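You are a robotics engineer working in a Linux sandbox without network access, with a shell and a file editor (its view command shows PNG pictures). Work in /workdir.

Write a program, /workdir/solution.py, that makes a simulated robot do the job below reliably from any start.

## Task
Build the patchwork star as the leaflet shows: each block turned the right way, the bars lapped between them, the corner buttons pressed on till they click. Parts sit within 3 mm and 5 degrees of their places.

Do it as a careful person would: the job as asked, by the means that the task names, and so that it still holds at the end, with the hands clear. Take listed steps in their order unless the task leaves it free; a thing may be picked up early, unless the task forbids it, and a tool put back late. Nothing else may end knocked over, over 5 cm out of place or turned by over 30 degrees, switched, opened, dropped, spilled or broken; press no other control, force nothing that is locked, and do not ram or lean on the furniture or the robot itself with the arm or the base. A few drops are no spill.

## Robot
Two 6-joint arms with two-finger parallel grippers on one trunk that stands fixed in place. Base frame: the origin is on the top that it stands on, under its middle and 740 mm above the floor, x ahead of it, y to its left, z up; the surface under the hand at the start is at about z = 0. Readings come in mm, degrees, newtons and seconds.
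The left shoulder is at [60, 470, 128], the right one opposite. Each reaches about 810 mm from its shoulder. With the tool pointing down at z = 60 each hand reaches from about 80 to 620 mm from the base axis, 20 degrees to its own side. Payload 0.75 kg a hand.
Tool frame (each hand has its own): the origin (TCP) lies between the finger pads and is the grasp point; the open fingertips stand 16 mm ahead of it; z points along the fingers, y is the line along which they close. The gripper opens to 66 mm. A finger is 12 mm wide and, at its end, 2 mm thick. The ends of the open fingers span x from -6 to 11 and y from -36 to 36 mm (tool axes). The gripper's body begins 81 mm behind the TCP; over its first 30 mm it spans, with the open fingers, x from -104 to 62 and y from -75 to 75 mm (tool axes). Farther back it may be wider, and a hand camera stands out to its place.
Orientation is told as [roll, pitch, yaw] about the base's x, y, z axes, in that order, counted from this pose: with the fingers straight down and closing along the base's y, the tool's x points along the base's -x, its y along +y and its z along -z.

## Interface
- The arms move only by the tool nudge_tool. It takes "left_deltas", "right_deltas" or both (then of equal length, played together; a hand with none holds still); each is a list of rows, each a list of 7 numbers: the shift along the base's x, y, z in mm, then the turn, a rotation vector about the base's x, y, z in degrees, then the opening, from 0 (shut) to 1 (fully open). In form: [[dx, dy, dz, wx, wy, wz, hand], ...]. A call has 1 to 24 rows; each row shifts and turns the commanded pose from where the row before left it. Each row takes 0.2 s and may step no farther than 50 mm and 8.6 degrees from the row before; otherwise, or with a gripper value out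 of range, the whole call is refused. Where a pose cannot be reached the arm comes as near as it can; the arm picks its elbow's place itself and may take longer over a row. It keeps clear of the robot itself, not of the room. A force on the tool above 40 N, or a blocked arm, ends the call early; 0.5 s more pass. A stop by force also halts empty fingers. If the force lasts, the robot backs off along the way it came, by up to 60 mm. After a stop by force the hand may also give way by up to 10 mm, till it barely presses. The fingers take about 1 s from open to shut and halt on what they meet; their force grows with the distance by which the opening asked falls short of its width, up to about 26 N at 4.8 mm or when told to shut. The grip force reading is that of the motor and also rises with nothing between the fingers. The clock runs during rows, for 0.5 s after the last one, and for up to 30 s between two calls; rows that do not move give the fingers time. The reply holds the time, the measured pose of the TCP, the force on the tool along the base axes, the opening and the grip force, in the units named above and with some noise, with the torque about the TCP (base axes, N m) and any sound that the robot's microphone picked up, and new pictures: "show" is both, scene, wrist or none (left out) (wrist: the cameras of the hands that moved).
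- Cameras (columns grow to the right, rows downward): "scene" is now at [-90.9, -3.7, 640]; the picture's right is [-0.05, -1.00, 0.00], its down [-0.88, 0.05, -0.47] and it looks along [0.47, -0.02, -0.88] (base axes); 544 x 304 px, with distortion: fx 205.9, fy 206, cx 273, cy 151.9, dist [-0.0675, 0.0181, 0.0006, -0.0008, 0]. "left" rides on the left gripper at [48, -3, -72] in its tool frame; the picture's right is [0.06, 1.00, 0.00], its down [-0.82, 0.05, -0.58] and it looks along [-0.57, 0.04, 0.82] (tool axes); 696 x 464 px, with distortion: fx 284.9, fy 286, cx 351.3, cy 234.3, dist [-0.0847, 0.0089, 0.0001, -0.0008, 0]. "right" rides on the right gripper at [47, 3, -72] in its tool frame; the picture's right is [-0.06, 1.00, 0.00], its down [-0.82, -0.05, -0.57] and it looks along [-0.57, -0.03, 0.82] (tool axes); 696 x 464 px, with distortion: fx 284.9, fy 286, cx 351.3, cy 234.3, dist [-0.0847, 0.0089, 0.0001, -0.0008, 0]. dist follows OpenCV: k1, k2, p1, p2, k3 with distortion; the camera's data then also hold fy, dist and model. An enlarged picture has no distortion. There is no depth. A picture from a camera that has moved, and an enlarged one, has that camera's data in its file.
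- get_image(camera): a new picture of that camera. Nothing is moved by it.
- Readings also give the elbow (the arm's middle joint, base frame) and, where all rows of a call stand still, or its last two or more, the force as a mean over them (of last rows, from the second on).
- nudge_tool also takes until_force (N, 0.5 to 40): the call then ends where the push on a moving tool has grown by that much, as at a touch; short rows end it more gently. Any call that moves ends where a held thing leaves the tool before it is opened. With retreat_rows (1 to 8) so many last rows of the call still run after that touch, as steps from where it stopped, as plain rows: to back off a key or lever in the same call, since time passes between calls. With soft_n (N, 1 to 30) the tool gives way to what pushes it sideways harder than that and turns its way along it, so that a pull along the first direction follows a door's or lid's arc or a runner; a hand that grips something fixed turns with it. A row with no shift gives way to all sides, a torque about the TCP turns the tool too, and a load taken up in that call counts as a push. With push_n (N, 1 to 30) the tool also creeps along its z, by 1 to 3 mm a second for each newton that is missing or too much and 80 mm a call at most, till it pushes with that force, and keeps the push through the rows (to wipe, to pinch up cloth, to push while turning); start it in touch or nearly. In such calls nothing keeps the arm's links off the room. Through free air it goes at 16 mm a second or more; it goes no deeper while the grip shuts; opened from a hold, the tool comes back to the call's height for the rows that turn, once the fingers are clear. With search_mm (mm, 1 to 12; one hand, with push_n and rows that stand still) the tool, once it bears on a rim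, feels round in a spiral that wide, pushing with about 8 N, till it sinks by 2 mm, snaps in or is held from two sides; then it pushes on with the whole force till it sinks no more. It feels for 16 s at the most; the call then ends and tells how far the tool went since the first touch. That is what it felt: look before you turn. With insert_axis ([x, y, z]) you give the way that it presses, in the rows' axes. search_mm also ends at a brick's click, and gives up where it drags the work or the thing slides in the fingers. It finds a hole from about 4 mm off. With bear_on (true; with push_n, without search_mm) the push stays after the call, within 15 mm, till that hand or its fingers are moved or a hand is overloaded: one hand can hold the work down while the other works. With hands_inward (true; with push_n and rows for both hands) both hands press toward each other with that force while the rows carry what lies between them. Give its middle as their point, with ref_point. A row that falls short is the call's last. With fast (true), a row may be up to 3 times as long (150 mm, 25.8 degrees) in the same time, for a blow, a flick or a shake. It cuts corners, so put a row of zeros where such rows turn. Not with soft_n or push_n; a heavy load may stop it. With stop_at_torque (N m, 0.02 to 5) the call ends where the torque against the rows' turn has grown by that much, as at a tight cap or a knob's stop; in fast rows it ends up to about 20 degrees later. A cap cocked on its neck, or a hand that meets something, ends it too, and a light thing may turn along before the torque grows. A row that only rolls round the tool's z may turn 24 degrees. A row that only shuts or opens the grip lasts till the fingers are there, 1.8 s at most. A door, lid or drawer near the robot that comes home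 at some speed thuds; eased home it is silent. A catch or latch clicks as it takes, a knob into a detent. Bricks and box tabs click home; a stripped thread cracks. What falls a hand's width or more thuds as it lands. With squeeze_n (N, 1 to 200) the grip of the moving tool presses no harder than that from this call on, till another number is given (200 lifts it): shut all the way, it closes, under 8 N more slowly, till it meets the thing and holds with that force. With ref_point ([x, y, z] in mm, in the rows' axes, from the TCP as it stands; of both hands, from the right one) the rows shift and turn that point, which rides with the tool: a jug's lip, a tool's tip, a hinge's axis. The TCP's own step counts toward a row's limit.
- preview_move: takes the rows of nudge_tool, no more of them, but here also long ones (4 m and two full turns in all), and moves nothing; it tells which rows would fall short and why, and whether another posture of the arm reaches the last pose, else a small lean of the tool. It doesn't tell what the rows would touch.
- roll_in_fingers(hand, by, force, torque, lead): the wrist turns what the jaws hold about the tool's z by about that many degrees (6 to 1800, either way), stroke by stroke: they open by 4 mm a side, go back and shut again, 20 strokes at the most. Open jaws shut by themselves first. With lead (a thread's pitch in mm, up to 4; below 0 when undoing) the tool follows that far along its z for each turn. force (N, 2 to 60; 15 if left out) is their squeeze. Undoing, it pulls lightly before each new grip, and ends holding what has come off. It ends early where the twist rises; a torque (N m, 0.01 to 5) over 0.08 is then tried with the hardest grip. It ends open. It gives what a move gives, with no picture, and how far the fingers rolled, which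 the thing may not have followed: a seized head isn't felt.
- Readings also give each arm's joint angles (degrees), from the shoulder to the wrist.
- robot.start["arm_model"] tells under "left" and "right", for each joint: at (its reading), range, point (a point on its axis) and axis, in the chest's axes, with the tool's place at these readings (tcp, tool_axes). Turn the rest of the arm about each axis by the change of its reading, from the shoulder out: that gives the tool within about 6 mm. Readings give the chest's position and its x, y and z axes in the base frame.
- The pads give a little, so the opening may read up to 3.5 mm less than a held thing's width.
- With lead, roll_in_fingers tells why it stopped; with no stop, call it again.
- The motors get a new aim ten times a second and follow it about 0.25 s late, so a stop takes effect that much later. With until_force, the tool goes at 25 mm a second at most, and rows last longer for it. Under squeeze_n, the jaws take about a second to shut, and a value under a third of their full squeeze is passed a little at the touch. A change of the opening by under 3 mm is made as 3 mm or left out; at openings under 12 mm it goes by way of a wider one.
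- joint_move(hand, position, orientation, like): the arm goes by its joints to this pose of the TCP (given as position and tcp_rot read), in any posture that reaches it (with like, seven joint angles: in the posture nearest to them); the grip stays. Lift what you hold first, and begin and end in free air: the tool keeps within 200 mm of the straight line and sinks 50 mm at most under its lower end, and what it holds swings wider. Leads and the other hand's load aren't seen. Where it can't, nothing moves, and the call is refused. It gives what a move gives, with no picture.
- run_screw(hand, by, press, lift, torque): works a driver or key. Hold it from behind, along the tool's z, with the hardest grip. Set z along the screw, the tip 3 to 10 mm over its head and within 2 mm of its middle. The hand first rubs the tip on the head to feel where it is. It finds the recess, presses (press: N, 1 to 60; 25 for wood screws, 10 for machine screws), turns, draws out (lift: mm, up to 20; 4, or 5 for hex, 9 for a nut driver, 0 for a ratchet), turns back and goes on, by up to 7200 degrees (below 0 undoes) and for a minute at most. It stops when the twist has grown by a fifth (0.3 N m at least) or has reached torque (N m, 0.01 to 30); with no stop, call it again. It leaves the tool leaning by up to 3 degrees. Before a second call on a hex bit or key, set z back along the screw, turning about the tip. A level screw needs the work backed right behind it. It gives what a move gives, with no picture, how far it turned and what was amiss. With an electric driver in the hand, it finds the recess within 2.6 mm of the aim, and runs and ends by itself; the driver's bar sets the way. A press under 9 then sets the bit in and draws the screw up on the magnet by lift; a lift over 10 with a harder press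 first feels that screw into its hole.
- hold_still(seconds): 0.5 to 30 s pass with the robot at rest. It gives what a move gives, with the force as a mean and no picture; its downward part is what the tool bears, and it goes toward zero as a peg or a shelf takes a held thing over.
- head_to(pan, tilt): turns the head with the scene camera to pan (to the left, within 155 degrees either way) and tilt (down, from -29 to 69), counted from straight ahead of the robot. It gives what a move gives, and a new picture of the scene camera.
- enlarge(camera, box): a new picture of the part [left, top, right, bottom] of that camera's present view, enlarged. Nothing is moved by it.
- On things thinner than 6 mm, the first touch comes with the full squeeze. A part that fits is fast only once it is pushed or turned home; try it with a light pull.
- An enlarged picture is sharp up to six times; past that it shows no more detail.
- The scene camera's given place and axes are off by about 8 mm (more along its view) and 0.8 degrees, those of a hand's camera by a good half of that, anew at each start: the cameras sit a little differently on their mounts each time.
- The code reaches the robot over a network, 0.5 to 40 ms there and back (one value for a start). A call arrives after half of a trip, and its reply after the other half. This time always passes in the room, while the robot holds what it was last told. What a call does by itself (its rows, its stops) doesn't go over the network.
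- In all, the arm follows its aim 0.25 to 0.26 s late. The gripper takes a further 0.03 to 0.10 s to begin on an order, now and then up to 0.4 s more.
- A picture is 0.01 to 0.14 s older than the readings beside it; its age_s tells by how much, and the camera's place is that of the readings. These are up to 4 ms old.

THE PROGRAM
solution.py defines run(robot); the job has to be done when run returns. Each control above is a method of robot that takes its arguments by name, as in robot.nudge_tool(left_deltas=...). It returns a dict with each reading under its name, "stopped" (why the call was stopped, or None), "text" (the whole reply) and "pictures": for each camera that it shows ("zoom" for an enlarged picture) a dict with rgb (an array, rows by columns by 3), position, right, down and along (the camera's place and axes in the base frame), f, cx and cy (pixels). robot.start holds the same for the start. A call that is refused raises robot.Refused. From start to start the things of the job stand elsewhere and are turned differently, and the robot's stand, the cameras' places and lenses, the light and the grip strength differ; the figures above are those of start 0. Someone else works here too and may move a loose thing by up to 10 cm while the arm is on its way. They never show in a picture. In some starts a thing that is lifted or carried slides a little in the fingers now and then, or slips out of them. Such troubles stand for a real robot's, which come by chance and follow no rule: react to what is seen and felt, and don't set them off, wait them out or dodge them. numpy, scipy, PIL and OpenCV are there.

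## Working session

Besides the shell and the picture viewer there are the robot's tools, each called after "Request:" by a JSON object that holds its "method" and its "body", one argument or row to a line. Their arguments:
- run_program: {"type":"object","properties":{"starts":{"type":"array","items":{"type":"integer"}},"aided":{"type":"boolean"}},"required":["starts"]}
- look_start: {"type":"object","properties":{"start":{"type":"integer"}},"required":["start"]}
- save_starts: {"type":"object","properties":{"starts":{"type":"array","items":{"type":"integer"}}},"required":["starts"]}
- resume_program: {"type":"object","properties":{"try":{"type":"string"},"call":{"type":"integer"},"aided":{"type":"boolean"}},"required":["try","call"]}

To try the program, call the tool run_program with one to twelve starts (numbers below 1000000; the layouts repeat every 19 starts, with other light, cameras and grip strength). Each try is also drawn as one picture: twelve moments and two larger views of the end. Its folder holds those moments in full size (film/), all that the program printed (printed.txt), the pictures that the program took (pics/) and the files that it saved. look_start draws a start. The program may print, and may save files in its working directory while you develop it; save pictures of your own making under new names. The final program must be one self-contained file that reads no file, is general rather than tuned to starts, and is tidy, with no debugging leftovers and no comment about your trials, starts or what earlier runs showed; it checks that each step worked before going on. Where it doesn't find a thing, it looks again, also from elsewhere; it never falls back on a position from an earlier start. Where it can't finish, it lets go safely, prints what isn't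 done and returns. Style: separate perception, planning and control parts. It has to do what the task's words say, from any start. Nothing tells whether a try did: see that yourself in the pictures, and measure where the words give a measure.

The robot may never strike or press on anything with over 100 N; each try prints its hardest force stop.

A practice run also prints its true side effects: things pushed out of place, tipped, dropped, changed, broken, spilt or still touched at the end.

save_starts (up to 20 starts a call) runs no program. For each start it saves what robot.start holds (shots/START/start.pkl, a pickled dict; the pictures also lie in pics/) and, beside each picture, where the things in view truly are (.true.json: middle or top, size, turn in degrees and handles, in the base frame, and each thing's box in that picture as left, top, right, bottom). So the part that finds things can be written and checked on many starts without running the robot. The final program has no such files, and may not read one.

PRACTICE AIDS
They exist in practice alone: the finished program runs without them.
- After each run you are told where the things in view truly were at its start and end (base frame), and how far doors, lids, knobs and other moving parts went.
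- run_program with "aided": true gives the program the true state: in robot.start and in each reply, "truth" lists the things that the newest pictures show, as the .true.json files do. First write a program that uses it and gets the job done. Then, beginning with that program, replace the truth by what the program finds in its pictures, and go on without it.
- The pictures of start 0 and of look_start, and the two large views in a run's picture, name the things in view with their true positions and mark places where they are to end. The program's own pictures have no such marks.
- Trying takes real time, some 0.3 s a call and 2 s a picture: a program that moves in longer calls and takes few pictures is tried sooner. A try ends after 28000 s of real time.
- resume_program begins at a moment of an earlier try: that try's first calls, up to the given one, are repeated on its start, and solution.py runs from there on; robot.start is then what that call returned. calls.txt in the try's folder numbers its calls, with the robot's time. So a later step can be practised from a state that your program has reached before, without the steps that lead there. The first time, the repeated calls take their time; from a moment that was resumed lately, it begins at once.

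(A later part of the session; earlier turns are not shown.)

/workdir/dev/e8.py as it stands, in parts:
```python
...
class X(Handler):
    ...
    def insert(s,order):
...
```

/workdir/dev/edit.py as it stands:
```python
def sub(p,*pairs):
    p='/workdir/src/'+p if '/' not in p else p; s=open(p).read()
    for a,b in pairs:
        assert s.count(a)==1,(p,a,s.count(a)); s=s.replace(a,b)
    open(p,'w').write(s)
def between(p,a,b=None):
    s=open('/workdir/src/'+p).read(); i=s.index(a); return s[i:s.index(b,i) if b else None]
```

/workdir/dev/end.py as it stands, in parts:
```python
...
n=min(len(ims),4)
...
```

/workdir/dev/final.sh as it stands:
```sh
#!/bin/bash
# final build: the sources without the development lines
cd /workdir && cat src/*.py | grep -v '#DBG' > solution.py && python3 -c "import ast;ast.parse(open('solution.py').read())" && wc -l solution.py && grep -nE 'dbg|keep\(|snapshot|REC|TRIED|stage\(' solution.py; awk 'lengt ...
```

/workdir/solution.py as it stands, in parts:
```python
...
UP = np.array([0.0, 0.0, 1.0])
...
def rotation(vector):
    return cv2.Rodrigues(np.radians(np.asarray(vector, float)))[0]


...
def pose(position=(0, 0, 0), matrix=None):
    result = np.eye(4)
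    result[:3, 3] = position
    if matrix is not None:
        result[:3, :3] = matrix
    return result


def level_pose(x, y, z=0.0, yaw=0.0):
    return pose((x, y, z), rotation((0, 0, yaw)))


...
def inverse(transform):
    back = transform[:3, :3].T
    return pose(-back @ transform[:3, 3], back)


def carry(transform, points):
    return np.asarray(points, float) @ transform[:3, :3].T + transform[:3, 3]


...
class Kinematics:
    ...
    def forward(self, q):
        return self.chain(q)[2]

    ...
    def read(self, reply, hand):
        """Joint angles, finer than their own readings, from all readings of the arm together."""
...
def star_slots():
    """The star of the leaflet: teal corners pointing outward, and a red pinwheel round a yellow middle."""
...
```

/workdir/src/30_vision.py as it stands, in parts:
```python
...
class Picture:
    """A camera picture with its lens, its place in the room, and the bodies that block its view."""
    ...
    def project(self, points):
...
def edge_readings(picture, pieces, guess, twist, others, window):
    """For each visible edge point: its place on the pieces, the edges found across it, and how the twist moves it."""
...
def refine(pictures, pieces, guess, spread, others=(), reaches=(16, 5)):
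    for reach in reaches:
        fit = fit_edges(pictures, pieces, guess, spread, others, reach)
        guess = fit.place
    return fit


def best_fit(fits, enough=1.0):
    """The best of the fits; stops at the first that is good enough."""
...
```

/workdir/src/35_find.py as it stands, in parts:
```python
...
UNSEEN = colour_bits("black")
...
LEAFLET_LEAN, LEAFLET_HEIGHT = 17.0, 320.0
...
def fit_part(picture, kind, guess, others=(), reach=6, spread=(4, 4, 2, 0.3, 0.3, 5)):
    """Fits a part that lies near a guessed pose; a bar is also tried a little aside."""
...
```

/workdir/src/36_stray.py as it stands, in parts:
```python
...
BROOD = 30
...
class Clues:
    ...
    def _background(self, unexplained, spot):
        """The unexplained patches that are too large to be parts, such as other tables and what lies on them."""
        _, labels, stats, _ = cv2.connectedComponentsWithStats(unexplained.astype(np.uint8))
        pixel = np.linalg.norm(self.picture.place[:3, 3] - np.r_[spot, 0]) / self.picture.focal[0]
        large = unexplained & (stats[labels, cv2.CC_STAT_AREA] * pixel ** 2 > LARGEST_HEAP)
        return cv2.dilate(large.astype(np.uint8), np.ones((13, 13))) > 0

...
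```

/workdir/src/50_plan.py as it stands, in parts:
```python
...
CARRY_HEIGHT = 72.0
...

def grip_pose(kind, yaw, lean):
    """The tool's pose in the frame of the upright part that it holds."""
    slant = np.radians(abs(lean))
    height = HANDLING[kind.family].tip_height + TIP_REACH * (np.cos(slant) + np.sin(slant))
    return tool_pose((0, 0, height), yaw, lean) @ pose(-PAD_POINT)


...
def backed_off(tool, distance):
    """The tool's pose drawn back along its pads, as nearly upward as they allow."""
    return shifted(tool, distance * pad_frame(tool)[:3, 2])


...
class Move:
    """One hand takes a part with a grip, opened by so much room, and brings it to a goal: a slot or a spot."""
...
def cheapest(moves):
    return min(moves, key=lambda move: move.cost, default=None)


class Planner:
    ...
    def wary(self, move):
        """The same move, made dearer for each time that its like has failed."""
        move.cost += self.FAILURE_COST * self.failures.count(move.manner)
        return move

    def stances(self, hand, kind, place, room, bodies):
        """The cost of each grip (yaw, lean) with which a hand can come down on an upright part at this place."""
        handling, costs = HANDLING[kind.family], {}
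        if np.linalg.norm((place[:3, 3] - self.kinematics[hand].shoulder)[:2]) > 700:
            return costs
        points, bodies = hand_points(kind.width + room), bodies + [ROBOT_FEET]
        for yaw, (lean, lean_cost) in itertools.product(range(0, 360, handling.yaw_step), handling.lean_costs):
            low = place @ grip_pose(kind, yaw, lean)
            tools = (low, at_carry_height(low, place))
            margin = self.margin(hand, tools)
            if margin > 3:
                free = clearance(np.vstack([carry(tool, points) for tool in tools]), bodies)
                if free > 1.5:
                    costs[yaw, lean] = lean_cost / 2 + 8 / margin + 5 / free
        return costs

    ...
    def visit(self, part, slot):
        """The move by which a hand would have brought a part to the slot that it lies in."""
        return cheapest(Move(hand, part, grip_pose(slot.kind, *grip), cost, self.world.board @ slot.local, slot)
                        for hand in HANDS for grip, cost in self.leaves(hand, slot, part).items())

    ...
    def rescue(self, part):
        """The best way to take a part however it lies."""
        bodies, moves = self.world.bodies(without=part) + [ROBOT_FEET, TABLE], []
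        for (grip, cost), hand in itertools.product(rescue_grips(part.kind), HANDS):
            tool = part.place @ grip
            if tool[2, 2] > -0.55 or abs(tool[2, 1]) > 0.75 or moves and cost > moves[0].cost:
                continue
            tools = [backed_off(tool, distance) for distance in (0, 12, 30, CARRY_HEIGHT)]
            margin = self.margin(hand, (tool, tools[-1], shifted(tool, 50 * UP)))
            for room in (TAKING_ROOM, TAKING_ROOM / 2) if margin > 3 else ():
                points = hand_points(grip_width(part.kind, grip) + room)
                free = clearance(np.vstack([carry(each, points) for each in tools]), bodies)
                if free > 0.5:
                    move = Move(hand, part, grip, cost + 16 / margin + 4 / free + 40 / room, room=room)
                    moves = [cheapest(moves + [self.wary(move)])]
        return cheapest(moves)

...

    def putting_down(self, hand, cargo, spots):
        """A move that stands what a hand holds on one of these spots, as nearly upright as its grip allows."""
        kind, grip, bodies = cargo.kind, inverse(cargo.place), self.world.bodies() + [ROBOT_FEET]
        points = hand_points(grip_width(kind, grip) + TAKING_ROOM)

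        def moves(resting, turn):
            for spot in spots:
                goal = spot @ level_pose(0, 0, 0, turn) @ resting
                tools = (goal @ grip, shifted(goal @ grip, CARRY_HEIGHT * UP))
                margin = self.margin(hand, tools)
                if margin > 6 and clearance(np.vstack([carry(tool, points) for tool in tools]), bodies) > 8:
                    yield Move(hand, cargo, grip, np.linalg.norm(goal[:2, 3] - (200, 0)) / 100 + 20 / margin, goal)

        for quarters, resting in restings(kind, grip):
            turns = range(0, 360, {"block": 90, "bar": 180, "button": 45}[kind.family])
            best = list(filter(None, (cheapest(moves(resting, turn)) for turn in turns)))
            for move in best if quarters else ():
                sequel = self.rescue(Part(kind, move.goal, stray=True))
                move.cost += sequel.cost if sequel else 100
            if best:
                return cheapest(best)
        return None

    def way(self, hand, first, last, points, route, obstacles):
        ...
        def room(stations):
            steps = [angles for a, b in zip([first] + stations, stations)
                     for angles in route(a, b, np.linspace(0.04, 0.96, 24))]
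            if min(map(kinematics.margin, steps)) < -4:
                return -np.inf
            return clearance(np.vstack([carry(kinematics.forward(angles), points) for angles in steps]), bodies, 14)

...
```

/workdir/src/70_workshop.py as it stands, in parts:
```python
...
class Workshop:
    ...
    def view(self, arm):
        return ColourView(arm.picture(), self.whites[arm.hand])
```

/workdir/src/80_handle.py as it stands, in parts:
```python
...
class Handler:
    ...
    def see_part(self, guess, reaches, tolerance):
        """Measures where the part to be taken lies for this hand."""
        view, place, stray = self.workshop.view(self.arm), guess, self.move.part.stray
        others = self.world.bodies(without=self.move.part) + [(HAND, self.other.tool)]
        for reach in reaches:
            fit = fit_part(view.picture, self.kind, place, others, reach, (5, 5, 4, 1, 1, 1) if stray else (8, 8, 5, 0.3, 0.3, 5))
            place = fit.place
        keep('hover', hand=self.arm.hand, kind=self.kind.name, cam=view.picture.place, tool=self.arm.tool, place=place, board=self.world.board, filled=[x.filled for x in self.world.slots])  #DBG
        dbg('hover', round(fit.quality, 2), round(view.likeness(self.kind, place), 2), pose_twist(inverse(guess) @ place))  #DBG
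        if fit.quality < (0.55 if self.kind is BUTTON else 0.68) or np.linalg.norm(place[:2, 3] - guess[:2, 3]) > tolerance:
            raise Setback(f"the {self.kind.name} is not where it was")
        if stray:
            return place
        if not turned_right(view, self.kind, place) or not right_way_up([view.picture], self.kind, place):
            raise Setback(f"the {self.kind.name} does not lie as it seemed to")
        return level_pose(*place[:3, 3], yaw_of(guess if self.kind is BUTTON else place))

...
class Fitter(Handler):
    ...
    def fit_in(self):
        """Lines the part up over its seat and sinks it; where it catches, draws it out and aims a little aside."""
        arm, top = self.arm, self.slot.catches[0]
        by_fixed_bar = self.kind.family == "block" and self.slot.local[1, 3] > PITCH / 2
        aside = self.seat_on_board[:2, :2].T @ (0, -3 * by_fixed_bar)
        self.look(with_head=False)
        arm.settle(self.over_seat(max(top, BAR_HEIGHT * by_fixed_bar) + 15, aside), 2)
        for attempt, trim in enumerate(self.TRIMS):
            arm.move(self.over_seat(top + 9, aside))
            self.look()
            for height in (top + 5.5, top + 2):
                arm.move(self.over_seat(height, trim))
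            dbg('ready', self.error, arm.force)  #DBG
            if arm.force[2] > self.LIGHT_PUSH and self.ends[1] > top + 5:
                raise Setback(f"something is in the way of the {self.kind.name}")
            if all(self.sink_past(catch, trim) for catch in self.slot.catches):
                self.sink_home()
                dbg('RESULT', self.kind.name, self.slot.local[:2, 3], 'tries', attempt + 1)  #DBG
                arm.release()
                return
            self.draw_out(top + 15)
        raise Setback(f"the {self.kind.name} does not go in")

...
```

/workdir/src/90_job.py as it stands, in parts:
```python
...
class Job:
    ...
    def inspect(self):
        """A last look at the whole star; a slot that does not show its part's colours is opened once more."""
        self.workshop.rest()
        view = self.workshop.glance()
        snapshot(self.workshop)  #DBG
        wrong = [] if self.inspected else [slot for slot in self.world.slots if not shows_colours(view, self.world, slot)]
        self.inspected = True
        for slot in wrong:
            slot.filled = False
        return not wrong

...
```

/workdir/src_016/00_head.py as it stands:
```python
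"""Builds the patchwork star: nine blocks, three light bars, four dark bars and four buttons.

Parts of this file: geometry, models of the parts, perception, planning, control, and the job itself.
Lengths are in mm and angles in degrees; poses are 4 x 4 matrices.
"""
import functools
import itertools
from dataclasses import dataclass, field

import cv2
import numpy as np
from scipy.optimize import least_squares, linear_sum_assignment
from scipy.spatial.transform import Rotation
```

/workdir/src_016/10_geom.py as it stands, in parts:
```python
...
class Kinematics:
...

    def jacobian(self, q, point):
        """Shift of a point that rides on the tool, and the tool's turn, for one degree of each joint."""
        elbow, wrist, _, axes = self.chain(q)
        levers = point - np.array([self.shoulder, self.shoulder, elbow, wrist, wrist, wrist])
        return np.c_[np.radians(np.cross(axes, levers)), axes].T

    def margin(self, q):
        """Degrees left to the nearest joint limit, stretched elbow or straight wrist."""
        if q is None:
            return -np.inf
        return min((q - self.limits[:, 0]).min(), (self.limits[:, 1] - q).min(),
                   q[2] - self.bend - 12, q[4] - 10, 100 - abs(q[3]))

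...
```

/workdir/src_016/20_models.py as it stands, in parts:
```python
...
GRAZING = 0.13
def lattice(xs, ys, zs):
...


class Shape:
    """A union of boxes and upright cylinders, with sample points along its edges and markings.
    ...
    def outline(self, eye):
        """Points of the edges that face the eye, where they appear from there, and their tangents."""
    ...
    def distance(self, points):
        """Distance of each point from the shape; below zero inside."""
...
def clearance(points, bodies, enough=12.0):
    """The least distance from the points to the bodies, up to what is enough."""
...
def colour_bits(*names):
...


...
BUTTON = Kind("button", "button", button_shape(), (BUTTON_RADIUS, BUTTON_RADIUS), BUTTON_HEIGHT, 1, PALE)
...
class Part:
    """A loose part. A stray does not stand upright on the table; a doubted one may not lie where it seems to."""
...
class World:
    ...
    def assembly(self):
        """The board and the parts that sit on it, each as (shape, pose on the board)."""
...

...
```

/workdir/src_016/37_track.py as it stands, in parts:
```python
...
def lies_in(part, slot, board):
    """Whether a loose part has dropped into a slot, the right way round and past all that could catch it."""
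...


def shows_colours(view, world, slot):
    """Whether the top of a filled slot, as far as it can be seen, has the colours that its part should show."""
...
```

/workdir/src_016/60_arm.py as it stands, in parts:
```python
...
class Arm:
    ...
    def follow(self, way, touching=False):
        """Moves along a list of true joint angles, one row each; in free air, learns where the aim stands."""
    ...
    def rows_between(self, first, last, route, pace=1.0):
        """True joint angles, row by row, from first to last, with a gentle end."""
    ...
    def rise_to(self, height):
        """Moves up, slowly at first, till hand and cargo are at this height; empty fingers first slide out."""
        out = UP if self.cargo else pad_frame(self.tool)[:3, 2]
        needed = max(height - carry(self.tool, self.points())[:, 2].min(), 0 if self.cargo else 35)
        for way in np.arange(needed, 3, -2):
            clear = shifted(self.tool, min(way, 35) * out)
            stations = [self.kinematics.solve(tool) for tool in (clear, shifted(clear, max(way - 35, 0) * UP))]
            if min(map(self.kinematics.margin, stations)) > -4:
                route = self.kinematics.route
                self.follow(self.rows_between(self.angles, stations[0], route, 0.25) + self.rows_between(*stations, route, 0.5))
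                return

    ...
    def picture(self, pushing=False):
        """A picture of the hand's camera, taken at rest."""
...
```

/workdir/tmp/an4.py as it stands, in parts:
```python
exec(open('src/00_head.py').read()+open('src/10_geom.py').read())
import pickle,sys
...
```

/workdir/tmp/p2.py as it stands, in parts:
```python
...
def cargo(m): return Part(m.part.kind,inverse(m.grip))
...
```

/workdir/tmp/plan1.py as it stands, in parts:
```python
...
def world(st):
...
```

Request:
{"method": "resume_program", "body": {
  "try": "021_start210",
  "call": 498,
  "aided": true
}}

```text
start 210: the program ran to its end; ended at 1324 s after 319 calls; force stops 0; side effects: none; picture: runs/022_start210/film.png
truly, at the start (base frame, mm): patchwork board middle [345.0, 0.0, 25.0], turned -89.0 degrees; patchwork block middle [169.0, 199.0, 9.0], turned -73.0 degrees; patchwork block middle [332.0, 317.0, 9.0], turned -16.0 degrees; patchwork block middle [434.0, 421.0, 9.0], turned -78.0 degrees; patchwork block middle [228.0, 407.0, 9.0], turned 12.0 degrees; patchwork block middle [432.0, 175.0, 9.0], turned -179.0 degrees; patchwork block middle [178.0, 305.0, 9.0], turned -80.0 degrees; patchwork block middle [339.0, 219.0, 9.0], turned 35.0 degrees; patchwork block middle [307.0, 418.0, 9.0], turned -101.0 degrees; patchwork block middle [434.0, 315.0, 9.0], turned -4.0 degrees; light bar middle [283.0, -173.0, 14.0], turned 3.0 degrees; light bar middle [279.0, -223.0, 14.0], turned 0.0 degrees; light bar middle [315.0, -266.0, 14.0], turned -4.0 degrees; dark bar middle [301.0, -318.0, 14.0], turned 0.0 degrees; dark bar middle [230.0, -365.0, 14.0], turned -2.0 degrees; dark bar middle [321.0, -405.0, 14.0], turned 1.0 degrees
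truly, at the end (base frame, mm): patchwork board middle [345.0, 0.0, 25.0], turned -89.0 degrees; patchwork block middle [345.0, 0.0, 21.0], turned 91.0 degrees; patchwork block middle [274.0, -1.0, 21.0], turned 91.0 degrees; patchwork block middle [344.0, 72.0, 21.0], turned 1.0 degrees; patchwork block middle [346.0, -71.0, 21.0], turned -179.0 degrees; patchwork block middle [416.0, 2.0, 21.0], turned -89.0 degrees; patchwork block middle [418.0, -69.0, 21.0], turned 1.0 degrees; patchwork block middle [273.0, 70.0, 21.0], turned -179.0 degrees; patchwork block middle [415.0, 73.0, 21.0], turned 91.0 degrees; patchwork block middle [275.0, -72.0, 21.0], turned -89.0 degrees; light bar middle [381.0, 1.0, 26.0], turned 91.0 degrees; light bar middle [310.0, 0.0, 26.0], turned -89.0 degrees; light bar middle [238.0, -2.0, 26.0], turned 91.0 degrees; dark bar middle [347.0, -106.0, 26.0], turned -179.0 degrees; dark bar middle [344.0, 36.0, 26.0], turned -179.0 degrees; dark bar middle [343.0, 107.0, 26.0], turned -179.0 degrees
Setback: the right arm was stopped: stopped in row 8 (right hand): the held thing left the tool; the commanded pose is now the measured one.
Setback: end of the practice.
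Not in place: button, button, button, button.
real time 684
```

Request:
{"method": "resume_program", "body": {
  "try": "021_start214",
  "call": 330,
  "aided": true
}}

```text
start 214: the program ran to its end; ended at 1118 s after 379 calls; force stops 0; side effects: none; picture: runs/023_start214/film.png
truly, at the start (base frame, mm): patchwork board middle [397.0, 124.0, 25.0], turned -92.0 degrees; patchwork block middle [204.0, 254.0, 9.0], turned -22.0 degrees; patchwork block middle [400.0, 385.0, 9.0], turned -2.0 degrees; patchwork block middle [495.0, 525.0, 9.0], turned -117.0 degrees; patchwork block middle [208.0, 408.0, 9.0], turned 14.0 degrees; patchwork block middle [468.0, 309.0, 9.0], turned -175.0 degrees; patchwork block middle [314.0, 386.0, 9.0], turned -101.0 degrees; patchwork block middle [367.0, 304.0, 9.0], turned 174.0 degrees; patchwork block middle [316.0, 476.0, 9.0], turned -54.0 degrees; patchwork block middle [487.0, 389.0, 9.0], turned 5.0 degrees; light bar middle [356.0, -72.0, 14.0], turned -2.0 degrees; light bar middle [375.0, -116.0, 14.0], turned -3.0 degrees; light bar middle [362.0, -158.0, 14.0], turned 1.0 degrees; dark bar middle [346.0, -207.0, 14.0], turned 3.0 degrees; dark bar middle [370.0, -257.0, 14.0], turned -1.0 degrees; dark bar middle [380.0, -300.0, 14.0], turned 0.0 degrees
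truly, at the end (base frame, mm): patchwork board middle [372.0, 70.0, 25.0], turned -93.0 degrees; patchwork block middle [372.0, 70.0, 21.0], turned 87.0 degrees; patchwork block middle [376.0, 141.0, 21.0], turned -3.0 degrees; patchwork block middle [443.0, 66.0, 21.0], turned -93.0 degrees; patchwork block middle [368.0, -1.0, 21.0], turned 177.0 degrees; patchwork block middle [301.0, 74.0, 21.0], turned 87.0 degrees; patchwork block middle [447.0, 137.0, 21.0], turned 87.0 degrees; patchwork block middle [304.0, 145.0, 21.0], turned 177.0 degrees; patchwork block middle [297.0, 3.0, 21.0], turned -93.0 degrees; patchwork block middle [439.0, -5.0, 21.0], turned -3.0 degrees; light bar middle [407.0, 68.0, 26.0], turned -93.0 degrees; light bar middle [265.0, 75.0, 26.0], turned -93.0 degrees; light bar middle [336.0, 72.0, 26.0], turned 87.0 degrees; dark bar middle [366.0, -37.0, 26.0], turned 177.0 degrees; dark bar middle [369.0, 34.0, 26.0], turned 177.0 degrees; dark bar middle [377.0, 177.0, 26.0], turned -3.0 degrees
Setback: end of the practice.
Not in place: button, button, button, button.
real time 730
```

```bash
cd /workdir && for r in 022_start210 023_start214; do grep -E "MOVE|RESULT|SETBACK|SURVEY|RESCUE|VISIT|FOUND|STAGE|stage|PUT|HANDOVER|gripped|down" runs/$r/dbg.txt | cut -c1-150 | head -18; echo; done; awk 'length>120 {print FILENAME": "FNR": "length}' src/*.py | wc -l
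```

```text
23 FOUND True [394.16   2.38  37.97] 61
23 SURVEY 9 9
23 RESCUE right light bar [394.16   2.38  37.97] cost 67.05 room 14.0 pad [ 0.   -4.33 16.5 ] dir [-0.21  0.85 -0.49]
30 gripped 30.4 [ 0.4 -1.2  3.5]
37 PUT 272 (array([ 142.12, -173.  ,    8.  ]), 90, np.float64(28.60778598886286))
38 SETBACK the right arm was stopped: stopped in row 8 (right hand): the held thing left the tool; the commanded pose is now the measured one
62 FOUND True [209.27 -52.54  40.24] 102
62 SURVEY 9 9
62 RESCUE right light bar [209.27 -52.54  40.24] cost 24.79 room 14.0 pad [ 0.  1. 14.] dir [-0.21 -0.98 -0.  ]
69 gripped 27.2 [ 0.2 -0.7  2.7]
71 HANDOVER left [237.44   9.55 179.91] -165 cost 4.8 pad [-75.   0.  21.]
80 gripped 15.4 [-1.8  2.8  0.9]
91 PUT 268 (array([160., 120.,   0.]), 0, np.float64(1.7237755784768272))
95 down [-0.31 -0.15 -1.49 -0.05  0.01 -0.11] [0.1 1.3 7.1]
107 SURVEY 9 9
107 MOVE left light bar [163.06 121.07] [ 0.  35.5] lean 10 reach 571
114 gripped 15.0 [ 0.1 -0.3  6.1]
129 RESULT light bar [ 0.  35.5] tries 1

23 FOUND True [246.41  16.71  37.29] 14
23 SURVEY 11 11
23 RESCUE left light bar [246.41  16.71  37.29] cost 4.78 room 14.0 pad [ 0.  0. 21.] dir [-0.21  0.   -0.98]
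30 gripped 15.0 [-0.5  0.5  5.6]
37 PUT 109 (array([130., -30.,   0.]), 0, np.float64(1.2723079765752014))
43 down [-0.55 -0.04 -1.33  0.2  -0.09  0.15] [-0.6  3.4 11. ]
56 SURVEY 11 11
56 MOVE left light bar [130.31 -32.5 ] [   0.  -106.5] lean 10 reach 446
63 gripped 15.0 [-1.2  2.5  2.2]
79 RESULT light bar [   0.  -106.5] tries 1
83 MOVE right light bar [ 360.39 -160.51] None lean 0 reach 446
90 gripped 15.0 [ 1.3 -0.7  5.3]
96 down [ 0.51  0.76  1.66  0.1  -0.26  0.28] [ 0.6 -2.  11.5]
99 MOVE left light bar [129.6  -29.18] [  0.  -35.5] lean 10 reach 485
106 gripped 15.0 [0.1 0.4 4.4]
123 RESULT light bar [  0.  -35.5] tries 1
127 MOVE right light bar [354.16 -74.65] None lean 10 reach 446
137 gripped 15.0 [1.1 2.3 0.5]

38
```

```bash
cd /workdir && grep -v '#DBG' -n src/*.py | awk -F: '{f=$1; n=$2; s=$0; sub(/^[^:]*:[^:]*:/,"",s); if (length(s)>120) print f":"n":"s}'; python3 -m pyflakes --version; python3 -m pycodestyle --version; python3 -m black --version
```

```text
src/20_models.py:72:        bulge = np.where(np.minimum(a, b) < GRAZING, abs(b) * self.faces_a + abs(a) * self.faces_b, self.faces_a + self.faces_b)
src/20_models.py:210:        around = lattice(*(np.linspace(-half - 10, half + 10, int(np.clip(half / 5, 4, 12))) for half in half_size), [0])
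src/30_vision.py:132:        readings = list(filter(None, (edge_readings(picture, pieces, guess, twist, others, window) for picture in pictures)))
src/30_vision.py:184:        total += weight * cv2.warpAffine(tile["rgb"], warp, size, flags=cv2.INTER_CUBIC, borderMode=cv2.BORDER_REPLICATE)
src/35_find.py:157:            leaflets.append((Shape([((0, across.min() - 5, -30), (80, across.max() + 5, LEAFLET_HEIGHT))], step=100), place))
src/35_find.py:183:    pixels = np.array([picture.project(carry(place, circle + middle)) for middle in lattice(offsets, offsets, [height])])
src/35_find.py:204:    return any(shape.distance(carry(inverse(where) @ part.place, part.kind.probes)).min() < -slack for shape, where in bodies)
src/36_stray.py:23:        expected[self._background((view.map & (expected | UNSEEN | colour_bits("grey")) == 0) & (expected != 0), spot)] = 0
src/36_stray.py:100:        sizes = np.tile(np.linspace(0, step, BROOD), count_left)[:, None] * (random.random((count_left * BROOD, 6)) < 0.5)
src/36_stray.py:102:        middles = np.repeat(middles[leaders], BROOD, axis=0) + (turns @ random.normal(0, sizes[:, :3])[..., None])[..., 0]
src/37_track.py:18:    return best_fit((refine([picture], world.assembly(), world.board @ level_pose(*shift), (3, 3, 2, 0.3, 0.3, 1), others)
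src/37_track.py:75:    points, paint = carry(world.board @ slot.local, kind.probes[top] * (0.8, 0.8, 0) + kind.height * UP), kind.paint[top]
src/40_calibrate.py:11:    return best_fit((refine([picture], pieces, place, (20, 20, 20, 5, 5, 5), reaches=(20, 10)) for place in places), 0.8)
src/50_plan.py:184:        return [self.wary(Move(hand, part, grip_pose(part.kind, yaw, lean), a + b, goal @ level_pose(0, 0, 0, later - yaw), slot))
src/50_plan.py:266:            if grip[2, 2] > held[2, 2] - 0.6 or abs(grip[:3, 2] @ held[:3, 2]) > 0.3 or abs(grip[0, 3] - held[0, 3]) < 68:
src/50_plan.py:275:                tools = {hand: (tool, backed_off(tool, CARRY_HEIGHT)) for hand, tool in ((giver, giving), (taker, taking))}
src/50_plan.py:277:                if margin > 5 and clearance(np.vstack([carry(tool, points) for tool in (giving, taking)]), bodies, 30) > 25:
src/50_plan.py:278:                    moves.append(self.wary(Move(taker, Part(cargo.kind, place, stray=True), grip, cost + 40 / margin, room=24)))
src/50_plan.py:349:            chosen.append(np.argmax(np.min([np.linalg.norm(weighted - weighted[index], axis=1) for index in chosen], 0)))
src/60_arm.py:139:                self.follow(self.rows_between(self.angles, stations[0], route, 0.25) + self.rows_between(*stations, route, 0.5))
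src/70_workshop.py:33:        return Picture(data, self.head.place, [piece for arm in self.arms.values() if arm.away for piece in arm.outline()])
src/70_workshop.py:87:                self.head_correction = inverse(view.picture.place) @ self.world.board @ inverse(seen) @ view.picture.place
src/70_workshop.py:135:            return max(overviews, key=lambda view: -np.linalg.norm(view.picture.project([np.r_[spot, 0]]) - view.picture.middle))
src/80_handle.py:24:            fit = fit_part(view.picture, self.kind, place, others, reach, (5, 5, 4, 1, 1, 1) if stray else (8, 8, 5, 0.3, 0.3, 5))
src/80_handle.py:28:        if fit.quality < (0.55 if self.kind is BUTTON else 0.68) or np.linalg.norm(place[:2, 3] - guess[:2, 3]) > tolerance:
src/90_job.py:72:            move = slot not in self.visited and lies_in(stray, slot, self.world.board) and self.planner.visit(stray, slot)
src/90_job.py:127:        wrong = [] if self.inspected else [slot for slot in self.world.slots if not shows_colours(view, self.world, slot)]
python3.13: No module named pyflakes
python3.13: No module named pycodestyle
python3.13: No module named black
```

```bash
cd /workdir && cp -r src src_023 && python3 - <<'E'
import sys; sys.path.insert(0,'dev')
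from edit import *
sub('20_models.py',
("""        bulge = np.where(np.minimum(a, b) < GRAZING, abs(b) * self.faces_a + abs(a) * self.faces_b, self.faces_a + self.faces_b)
""","""        on_rim = np.minimum(a, b) < GRAZING
        bulge = np.where(on_rim, abs(b) * self.faces_a + abs(a) * self.faces_b, self.faces_a + self.faces_b)
"""),
("""        around = lattice(*(np.linspace(-half - 10, half + 10, int(np.clip(half / 5, 4, 12))) for half in half_size), [0])
""","""        xs, ys = (np.linspace(-half - 10, half + 10, int(np.clip(half / 5, 4, 12))) for half in half_size)
        around = lattice(xs, ys, [0])
"""))
sub('30_vision.py',
("""        readings = list(filter(None, (edge_readings(picture, pieces, guess, twist, others, window) for picture in pictures)))
""","""        readings = [edge_readings(picture, pieces, guess, twist, others, window) for picture in pictures]
        readings = list(filter(None, readings))
"""),
("""        total += weight * cv2.warpAffine(tile["rgb"], warp, size, flags=cv2.INTER_CUBIC, borderMode=cv2.BORDER_REPLICATE)
""","""        warped = cv2.warpAffine(tile["rgb"], warp, size, flags=cv2.INTER_CUBIC, borderMode=cv2.BORDER_REPLICATE)
        total += weight * warped
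"""))
sub('35_find.py',
("""            leaflets.append((Shape([((0, across.min() - 5, -30), (80, across.max() + 5, LEAFLET_HEIGHT))], step=100), place))
""","""            box = (0, across.min() - 5, -30), (80, across.max() + 5, LEAFLET_HEIGHT)
            leaflets.append((Shape([box], step=100), place))
"""),
("""    pixels = np.array([picture.project(carry(place, circle + middle)) for middle in lattice(offsets, offsets, [height])])
""","""    middles = lattice(offsets, offsets, [height])
    pixels = np.array([picture.project(carry(place, circle + middle)) for middle in middles])
"""),
("""    return any(shape.distance(carry(inverse(where) @ part.place, part.kind.probes)).min() < -slack for shape, where in bodies)
""","""    probes = carry(part.place, part.kind.probes)
    return any(shape.distance(carry(inverse(where), probes)).min() < -slack for shape, where in bodies)
"""))
sub('36_stray.py',
("""        expected[self._background((view.map & (expected | UNSEEN | colour_bits("grey")) == 0) & (expected != 0), spot)] = 0
""","""        unexplained = (view.map & (expected | UNSEEN | colour_bits("grey")) == 0) & (expected != 0)
        expected[self._background(unexplained, spot)] = 0
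"""),
("""        sizes = np.tile(np.linspace(0, step, BROOD), count_left)[:, None] * (random.random((count_left * BROOD, 6)) < 0.5)
""","""        varied = random.random((count_left * BROOD, 6)) < 0.5
        sizes = np.tile(np.linspace(0, step, BROOD), count_left)[:, None] * varied
"""),
("""        middles = np.repeat(middles[leaders], BROOD, axis=0) + (turns @ random.normal(0, sizes[:, :3])[..., None])[..., 0]
""","""        shifts = (turns @ random.normal(0, sizes[:, :3])[..., None])[..., 0]
        middles = np.repeat(middles[leaders], BROOD, axis=0) + shifts
"""))
sub('37_track.py',
("""    return best_fit((refine([picture], world.assembly(), world.board @ level_pose(*shift), (3, 3, 2, 0.3, 0.3, 1), others)
                     for shift in shifts), 0.82)
""","""    guesses, spread = (world.board @ level_pose(*shift) for shift in shifts), (3, 3, 2, 0.3, 0.3, 1)
    return best_fit((refine([picture], world.assembly(), guess, spread, others) for guess in guesses), 0.82)
"""),
("""    points, paint = carry(world.board @ slot.local, kind.probes[top] * (0.8, 0.8, 0) + kind.height * UP), kind.paint[top]
""","""    points = carry(world.board @ slot.local, kind.probes[top] * (0.8, 0.8, 0) + kind.height * UP)
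    paint = kind.paint[top]
"""))
sub('40_calibrate.py',
("""    return best_fit((refine([picture], pieces, place, (20, 20, 20, 5, 5, 5), reaches=(20, 10)) for place in places), 0.8)
""","""    fits = (refine([picture], pieces, place, (20, 20, 20, 5, 5, 5), reaches=(20, 10)) for place in places)
    return best_fit(fits, 0.8)
"""))
sub('50_plan.py',
("""        return [self.wary(Move(hand, part, grip_pose(part.kind, yaw, lean), a + b, goal @ level_pose(0, 0, 0, later - yaw), slot))
""","""        return [self.wary(Move(hand, part, grip_pose(part.kind, yaw, lean), a + b,
                               goal @ level_pose(0, 0, 0, later - yaw), slot))
"""),
(between('50_plan.py','            if grip[2, 2] > held[2, 2] - 0.6','    def putting_down'),
"""            square = abs(grip[:3, 2] @ held[:3, 2]) <= 0.3
            if not square or grip[2, 2] > held[2, 2] - 0.6 or abs(grip[0, 3] - held[0, 3]) < 68:
                continue
            up = -grip[:3, 2] - held[:3, 2]
            roll = pose(matrix=rotation((np.degrees(np.arctan2(up[1], up[2])), 0, 0)))
            for x, yaw in itertools.product((240, 290, 340), range(0, 360, 15)):
                place = level_pose(x, 0, 170, yaw) @ roll
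                giving, taking = place @ held, place @ grip
                if giving[1, 2] * self.kinematics[giver].shoulder[1] > 0 or abs(giving[1, 2]) < 0.55:
                    continue
                margin = min(self.margin(hand, (tool, backed_off(tool, CARRY_HEIGHT)))
                             for hand, tool in ((giver, giving), (taker, taking)))
                if margin > 5 and clearance(swept(points, (giving, taking)), bodies, 30) > 25:
                    move = Move(taker, Part(cargo.kind, place, stray=True), grip, cost + 40 / margin, room=24)
                    moves.append(self.wary(move))
        return cheapest(moves)

"""),
("""                free = clearance(np.vstack([carry(tool, points) for tool in tools]), bodies)
""","""                free = clearance(swept(points, tools), bodies)
"""),
("""                free = clearance(np.vstack([carry(each, points) for each in tools]), bodies)
""","""                free = clearance(swept(points, tools), bodies)
"""),
("clearance(np.vstack([carry(tool, points) for tool in tools]), bodies) > 8","clearance(swept(points, tools), bodies) > 8"),
("clearance(np.vstack([carry(kinematics.forward(angles), points) for angles in steps]), bodies, 14)","clearance(swept(points, map(kinematics.forward, steps)), bodies, 14)"),
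("""def grip_pose(kind, yaw, lean):
""",'''def swept(points, tools):
    """The points of a hand at each of these poses."""
    return np.vstack([carry(tool, points) for tool in tools])


def grip_pose(kind, yaw, lean):
'''),
("""            chosen.append(np.argmax(np.min([np.linalg.norm(weighted - weighted[index], axis=1) for index in chosen], 0)))
""","""            distances = [np.linalg.norm(weighted - weighted[index], axis=1) for index in chosen]
            chosen.append(np.argmax(np.min(distances, axis=0)))
"""))
sub('60_arm.py',
("""                route = self.kinematics.route
                self.follow(self.rows_between(self.angles, stations[0], route, 0.25) + self.rows_between(*stations, route, 0.5))
""","""                self.follow(self.rows_between(self.angles, stations[0], self.kinematics.route, 0.25)
                            + self.rows_between(*stations, self.kinematics.route, 0.5))
"""))
sub('70_workshop.py',
("""        return Picture(data, self.head.place, [piece for arm in self.arms.values() if arm.away for piece in arm.outline()])
""","""        blockers = [piece for arm in self.arms.values() if arm.away for piece in arm.outline()]
        return Picture(data, self.head.place, blockers)
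"""),
("""                self.head_correction = inverse(view.picture.place) @ self.world.board @ inverse(seen) @ view.picture.place
""","""                camera = view.picture.place
                self.head_correction = inverse(camera) @ self.world.board @ inverse(seen) @ camera
"""),
("""            return max(overviews, key=lambda view: -np.linalg.norm(view.picture.project([np.r_[spot, 0]]) - view.picture.middle))
""","""            point = [np.r_[spot, 0]]
            return min(overviews, key=lambda view: np.linalg.norm(view.picture.project(point) - view.picture.middle))
"""))
sub('80_handle.py',
("""        for reach in reaches:
            fit = fit_part(view.picture, self.kind, place, others, reach, (5, 5, 4, 1, 1, 1) if stray else (8, 8, 5, 0.3, 0.3, 5))
""","""        spread = (5, 5, 4, 1, 1, 1) if stray else (8, 8, 5, 0.3, 0.3, 5)
        for reach in reaches:
            fit = fit_part(view.picture, self.kind, place, others, reach, spread)
"""),
("""        if fit.quality < (0.55 if self.kind is BUTTON else 0.68) or np.linalg.norm(place[:2, 3] - guess[:2, 3]) > tolerance:
""","""        shift = np.linalg.norm(place[:2, 3] - guess[:2, 3])
        if fit.quality < (0.55 if self.kind is BUTTON else 0.68) or shift > tolerance:
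"""))
sub('90_job.py',
("""            move = slot not in self.visited and lies_in(stray, slot, self.world.board) and self.planner.visit(stray, slot)
""","""            dropped_in = slot not in self.visited and lies_in(stray, slot, self.world.board)
            move = dropped_in and self.planner.visit(stray, slot)
"""),
("""        wrong = [] if self.inspected else [slot for slot in self.world.slots if not shows_colours(view, self.world, slot)]
""","""        wrong = [slot for slot in self.world.slots if not self.inspected and not shows_colours(view, self.world, slot)]
"""))
E
dev/final.sh; python3 - <<'E'
import ast,builtins,re
s=open('/workdir/solution.py').read(); t=ast.parse(s)
names={n.id for n in ast.walk(t) if isinstance(n,ast.Name) and isinstance(n.ctx,ast.Load)}|{n.attr for n in ast.walk(t) if isinstance(n,ast.Attribute)}
defs=[n.name for n in ast.walk(t) if isinstance(n,(ast.FunctionDef,ast.ClassDef))]+[n.id for n in ast.walk(t) if isinstance(n,ast.Name) and isinstance(n.ctx,ast.Store)]
print('unused',sorted({d for d in defs if d not in names and not d.startswith('_')}))
stored=set(defs)|{a.arg for n in ast.walk(t) if isinstance(n,ast.arguments) for a in n.args+n.kwonlyargs+[x for x in(n.vararg,n.kwarg) if x]}|{(a.asname or a.name) for n in ast.walk(t) if isinstance(n,(ast.Import,ast.ImportFrom)) for a in n.names}|{n.name for n in ast.walk(t) if isinstance(n,ast.ExceptHandler)}
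print('undefined',sorted({n.id for n in ast.walk(t) if isinstance(n,ast.Name) and isinstance(n.ctx,ast.Load)}-stored-set(dir(builtins))))
print('imports unused',[(a.asname or a.name) for n in ast.walk(t) if isinstance(n,(ast.Import,ast.ImportFrom)) for a in n.names if (a.asname or a.name) not in names])
E
cat dev/end.py
```

```text
2424 solution.py
0
unused ['attempt', 'jacobian', 'run']
undefined []
imports unused ['linear_sum_assignment']
"""python3 dev/end.py RUN [starts] -> tmp/a.png : the board in the last overview of each try"""
import sys; sys.path.insert(0,'/workdir/dev'); from lib import *
import json,re,os
ims=[]
runs=sorted(glob.glob(f'/workdir/runs/{sys.argv[1]}_start*'))
if sys.argv[2:]: runs=[r for r in runs if r.split('start')[-1] in sys.argv[2:]]
for run in runs:
    Z=sorted(glob.glob(run+'/pics/*_zoom.png'),key=lambda f:int(os.path.basename(f).split('_')[0]))[-4:]
    tiles=[{**json.load(open(z[:-3]+'json')),'rgb':cv2.imread(z)[:,:,::-1].astype(np.float32)} for z in Z]
    pic=Picture(stitched(tiles,600),camera_pose(tiles[0])); view=ColourView(pic,table_colour([pic]))
    w=World()
    for s in w.slots: s.filled=True
    f=find_board(view,w); c=pic.project([f.place[:3,3]+(0,0,25)])[0]
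    M=np.array([[1,0,-(c[0]-130)],[0,1,-(c[1]-110)]])*1.6
    im=u8(cv2.warpAffine(pic.rgb,M,(416,352),flags=cv2.INTER_CUBIC))[:,:,::-1].copy()
    cv2.putText(im,run.split('start')[-1]+f' q{f.quality:.2f}',(4,16),0,.55,(0,0,0),2); ims.append(im)
n=min(len(ims),4)
while len(ims)%n: ims.append(0*ims[0])
cv2.imwrite('/workdir/tmp/a.png',np.vstack([np.hstack(ims[i:i+n]) for i in range(0,len(ims),n)]))
```

```bash
cd /workdir && python3 - <<'E'
import sys; sys.path.insert(0,'dev')
from edit import *
sub('00_head.py',("least_squares, linear_sum_assignment","least_squares"))
sub('10_geom.py',(between('10_geom.py','    def jacobian','    def margin'),''))
sub('80_handle.py',("for attempt, trim in enumerate(self.TRIMS):","for trim in self.TRIMS:"),("'tries', attempt + 1)","'tries', self.TRIMS.index(trim) + 1)"))
E
dev/final.sh; python3 -c "
import importlib.util as u
s=u.spec_from_file_location('s','/workdir/solution.py'); m=u.module_from_spec(s); import sys; sys.modules['s']=m; s.loader.exec_module(m); print(len(m.star_slots()))"; cp solution.py tmp/solution_024.py
```

```text
2418 solution.py
0
20
```

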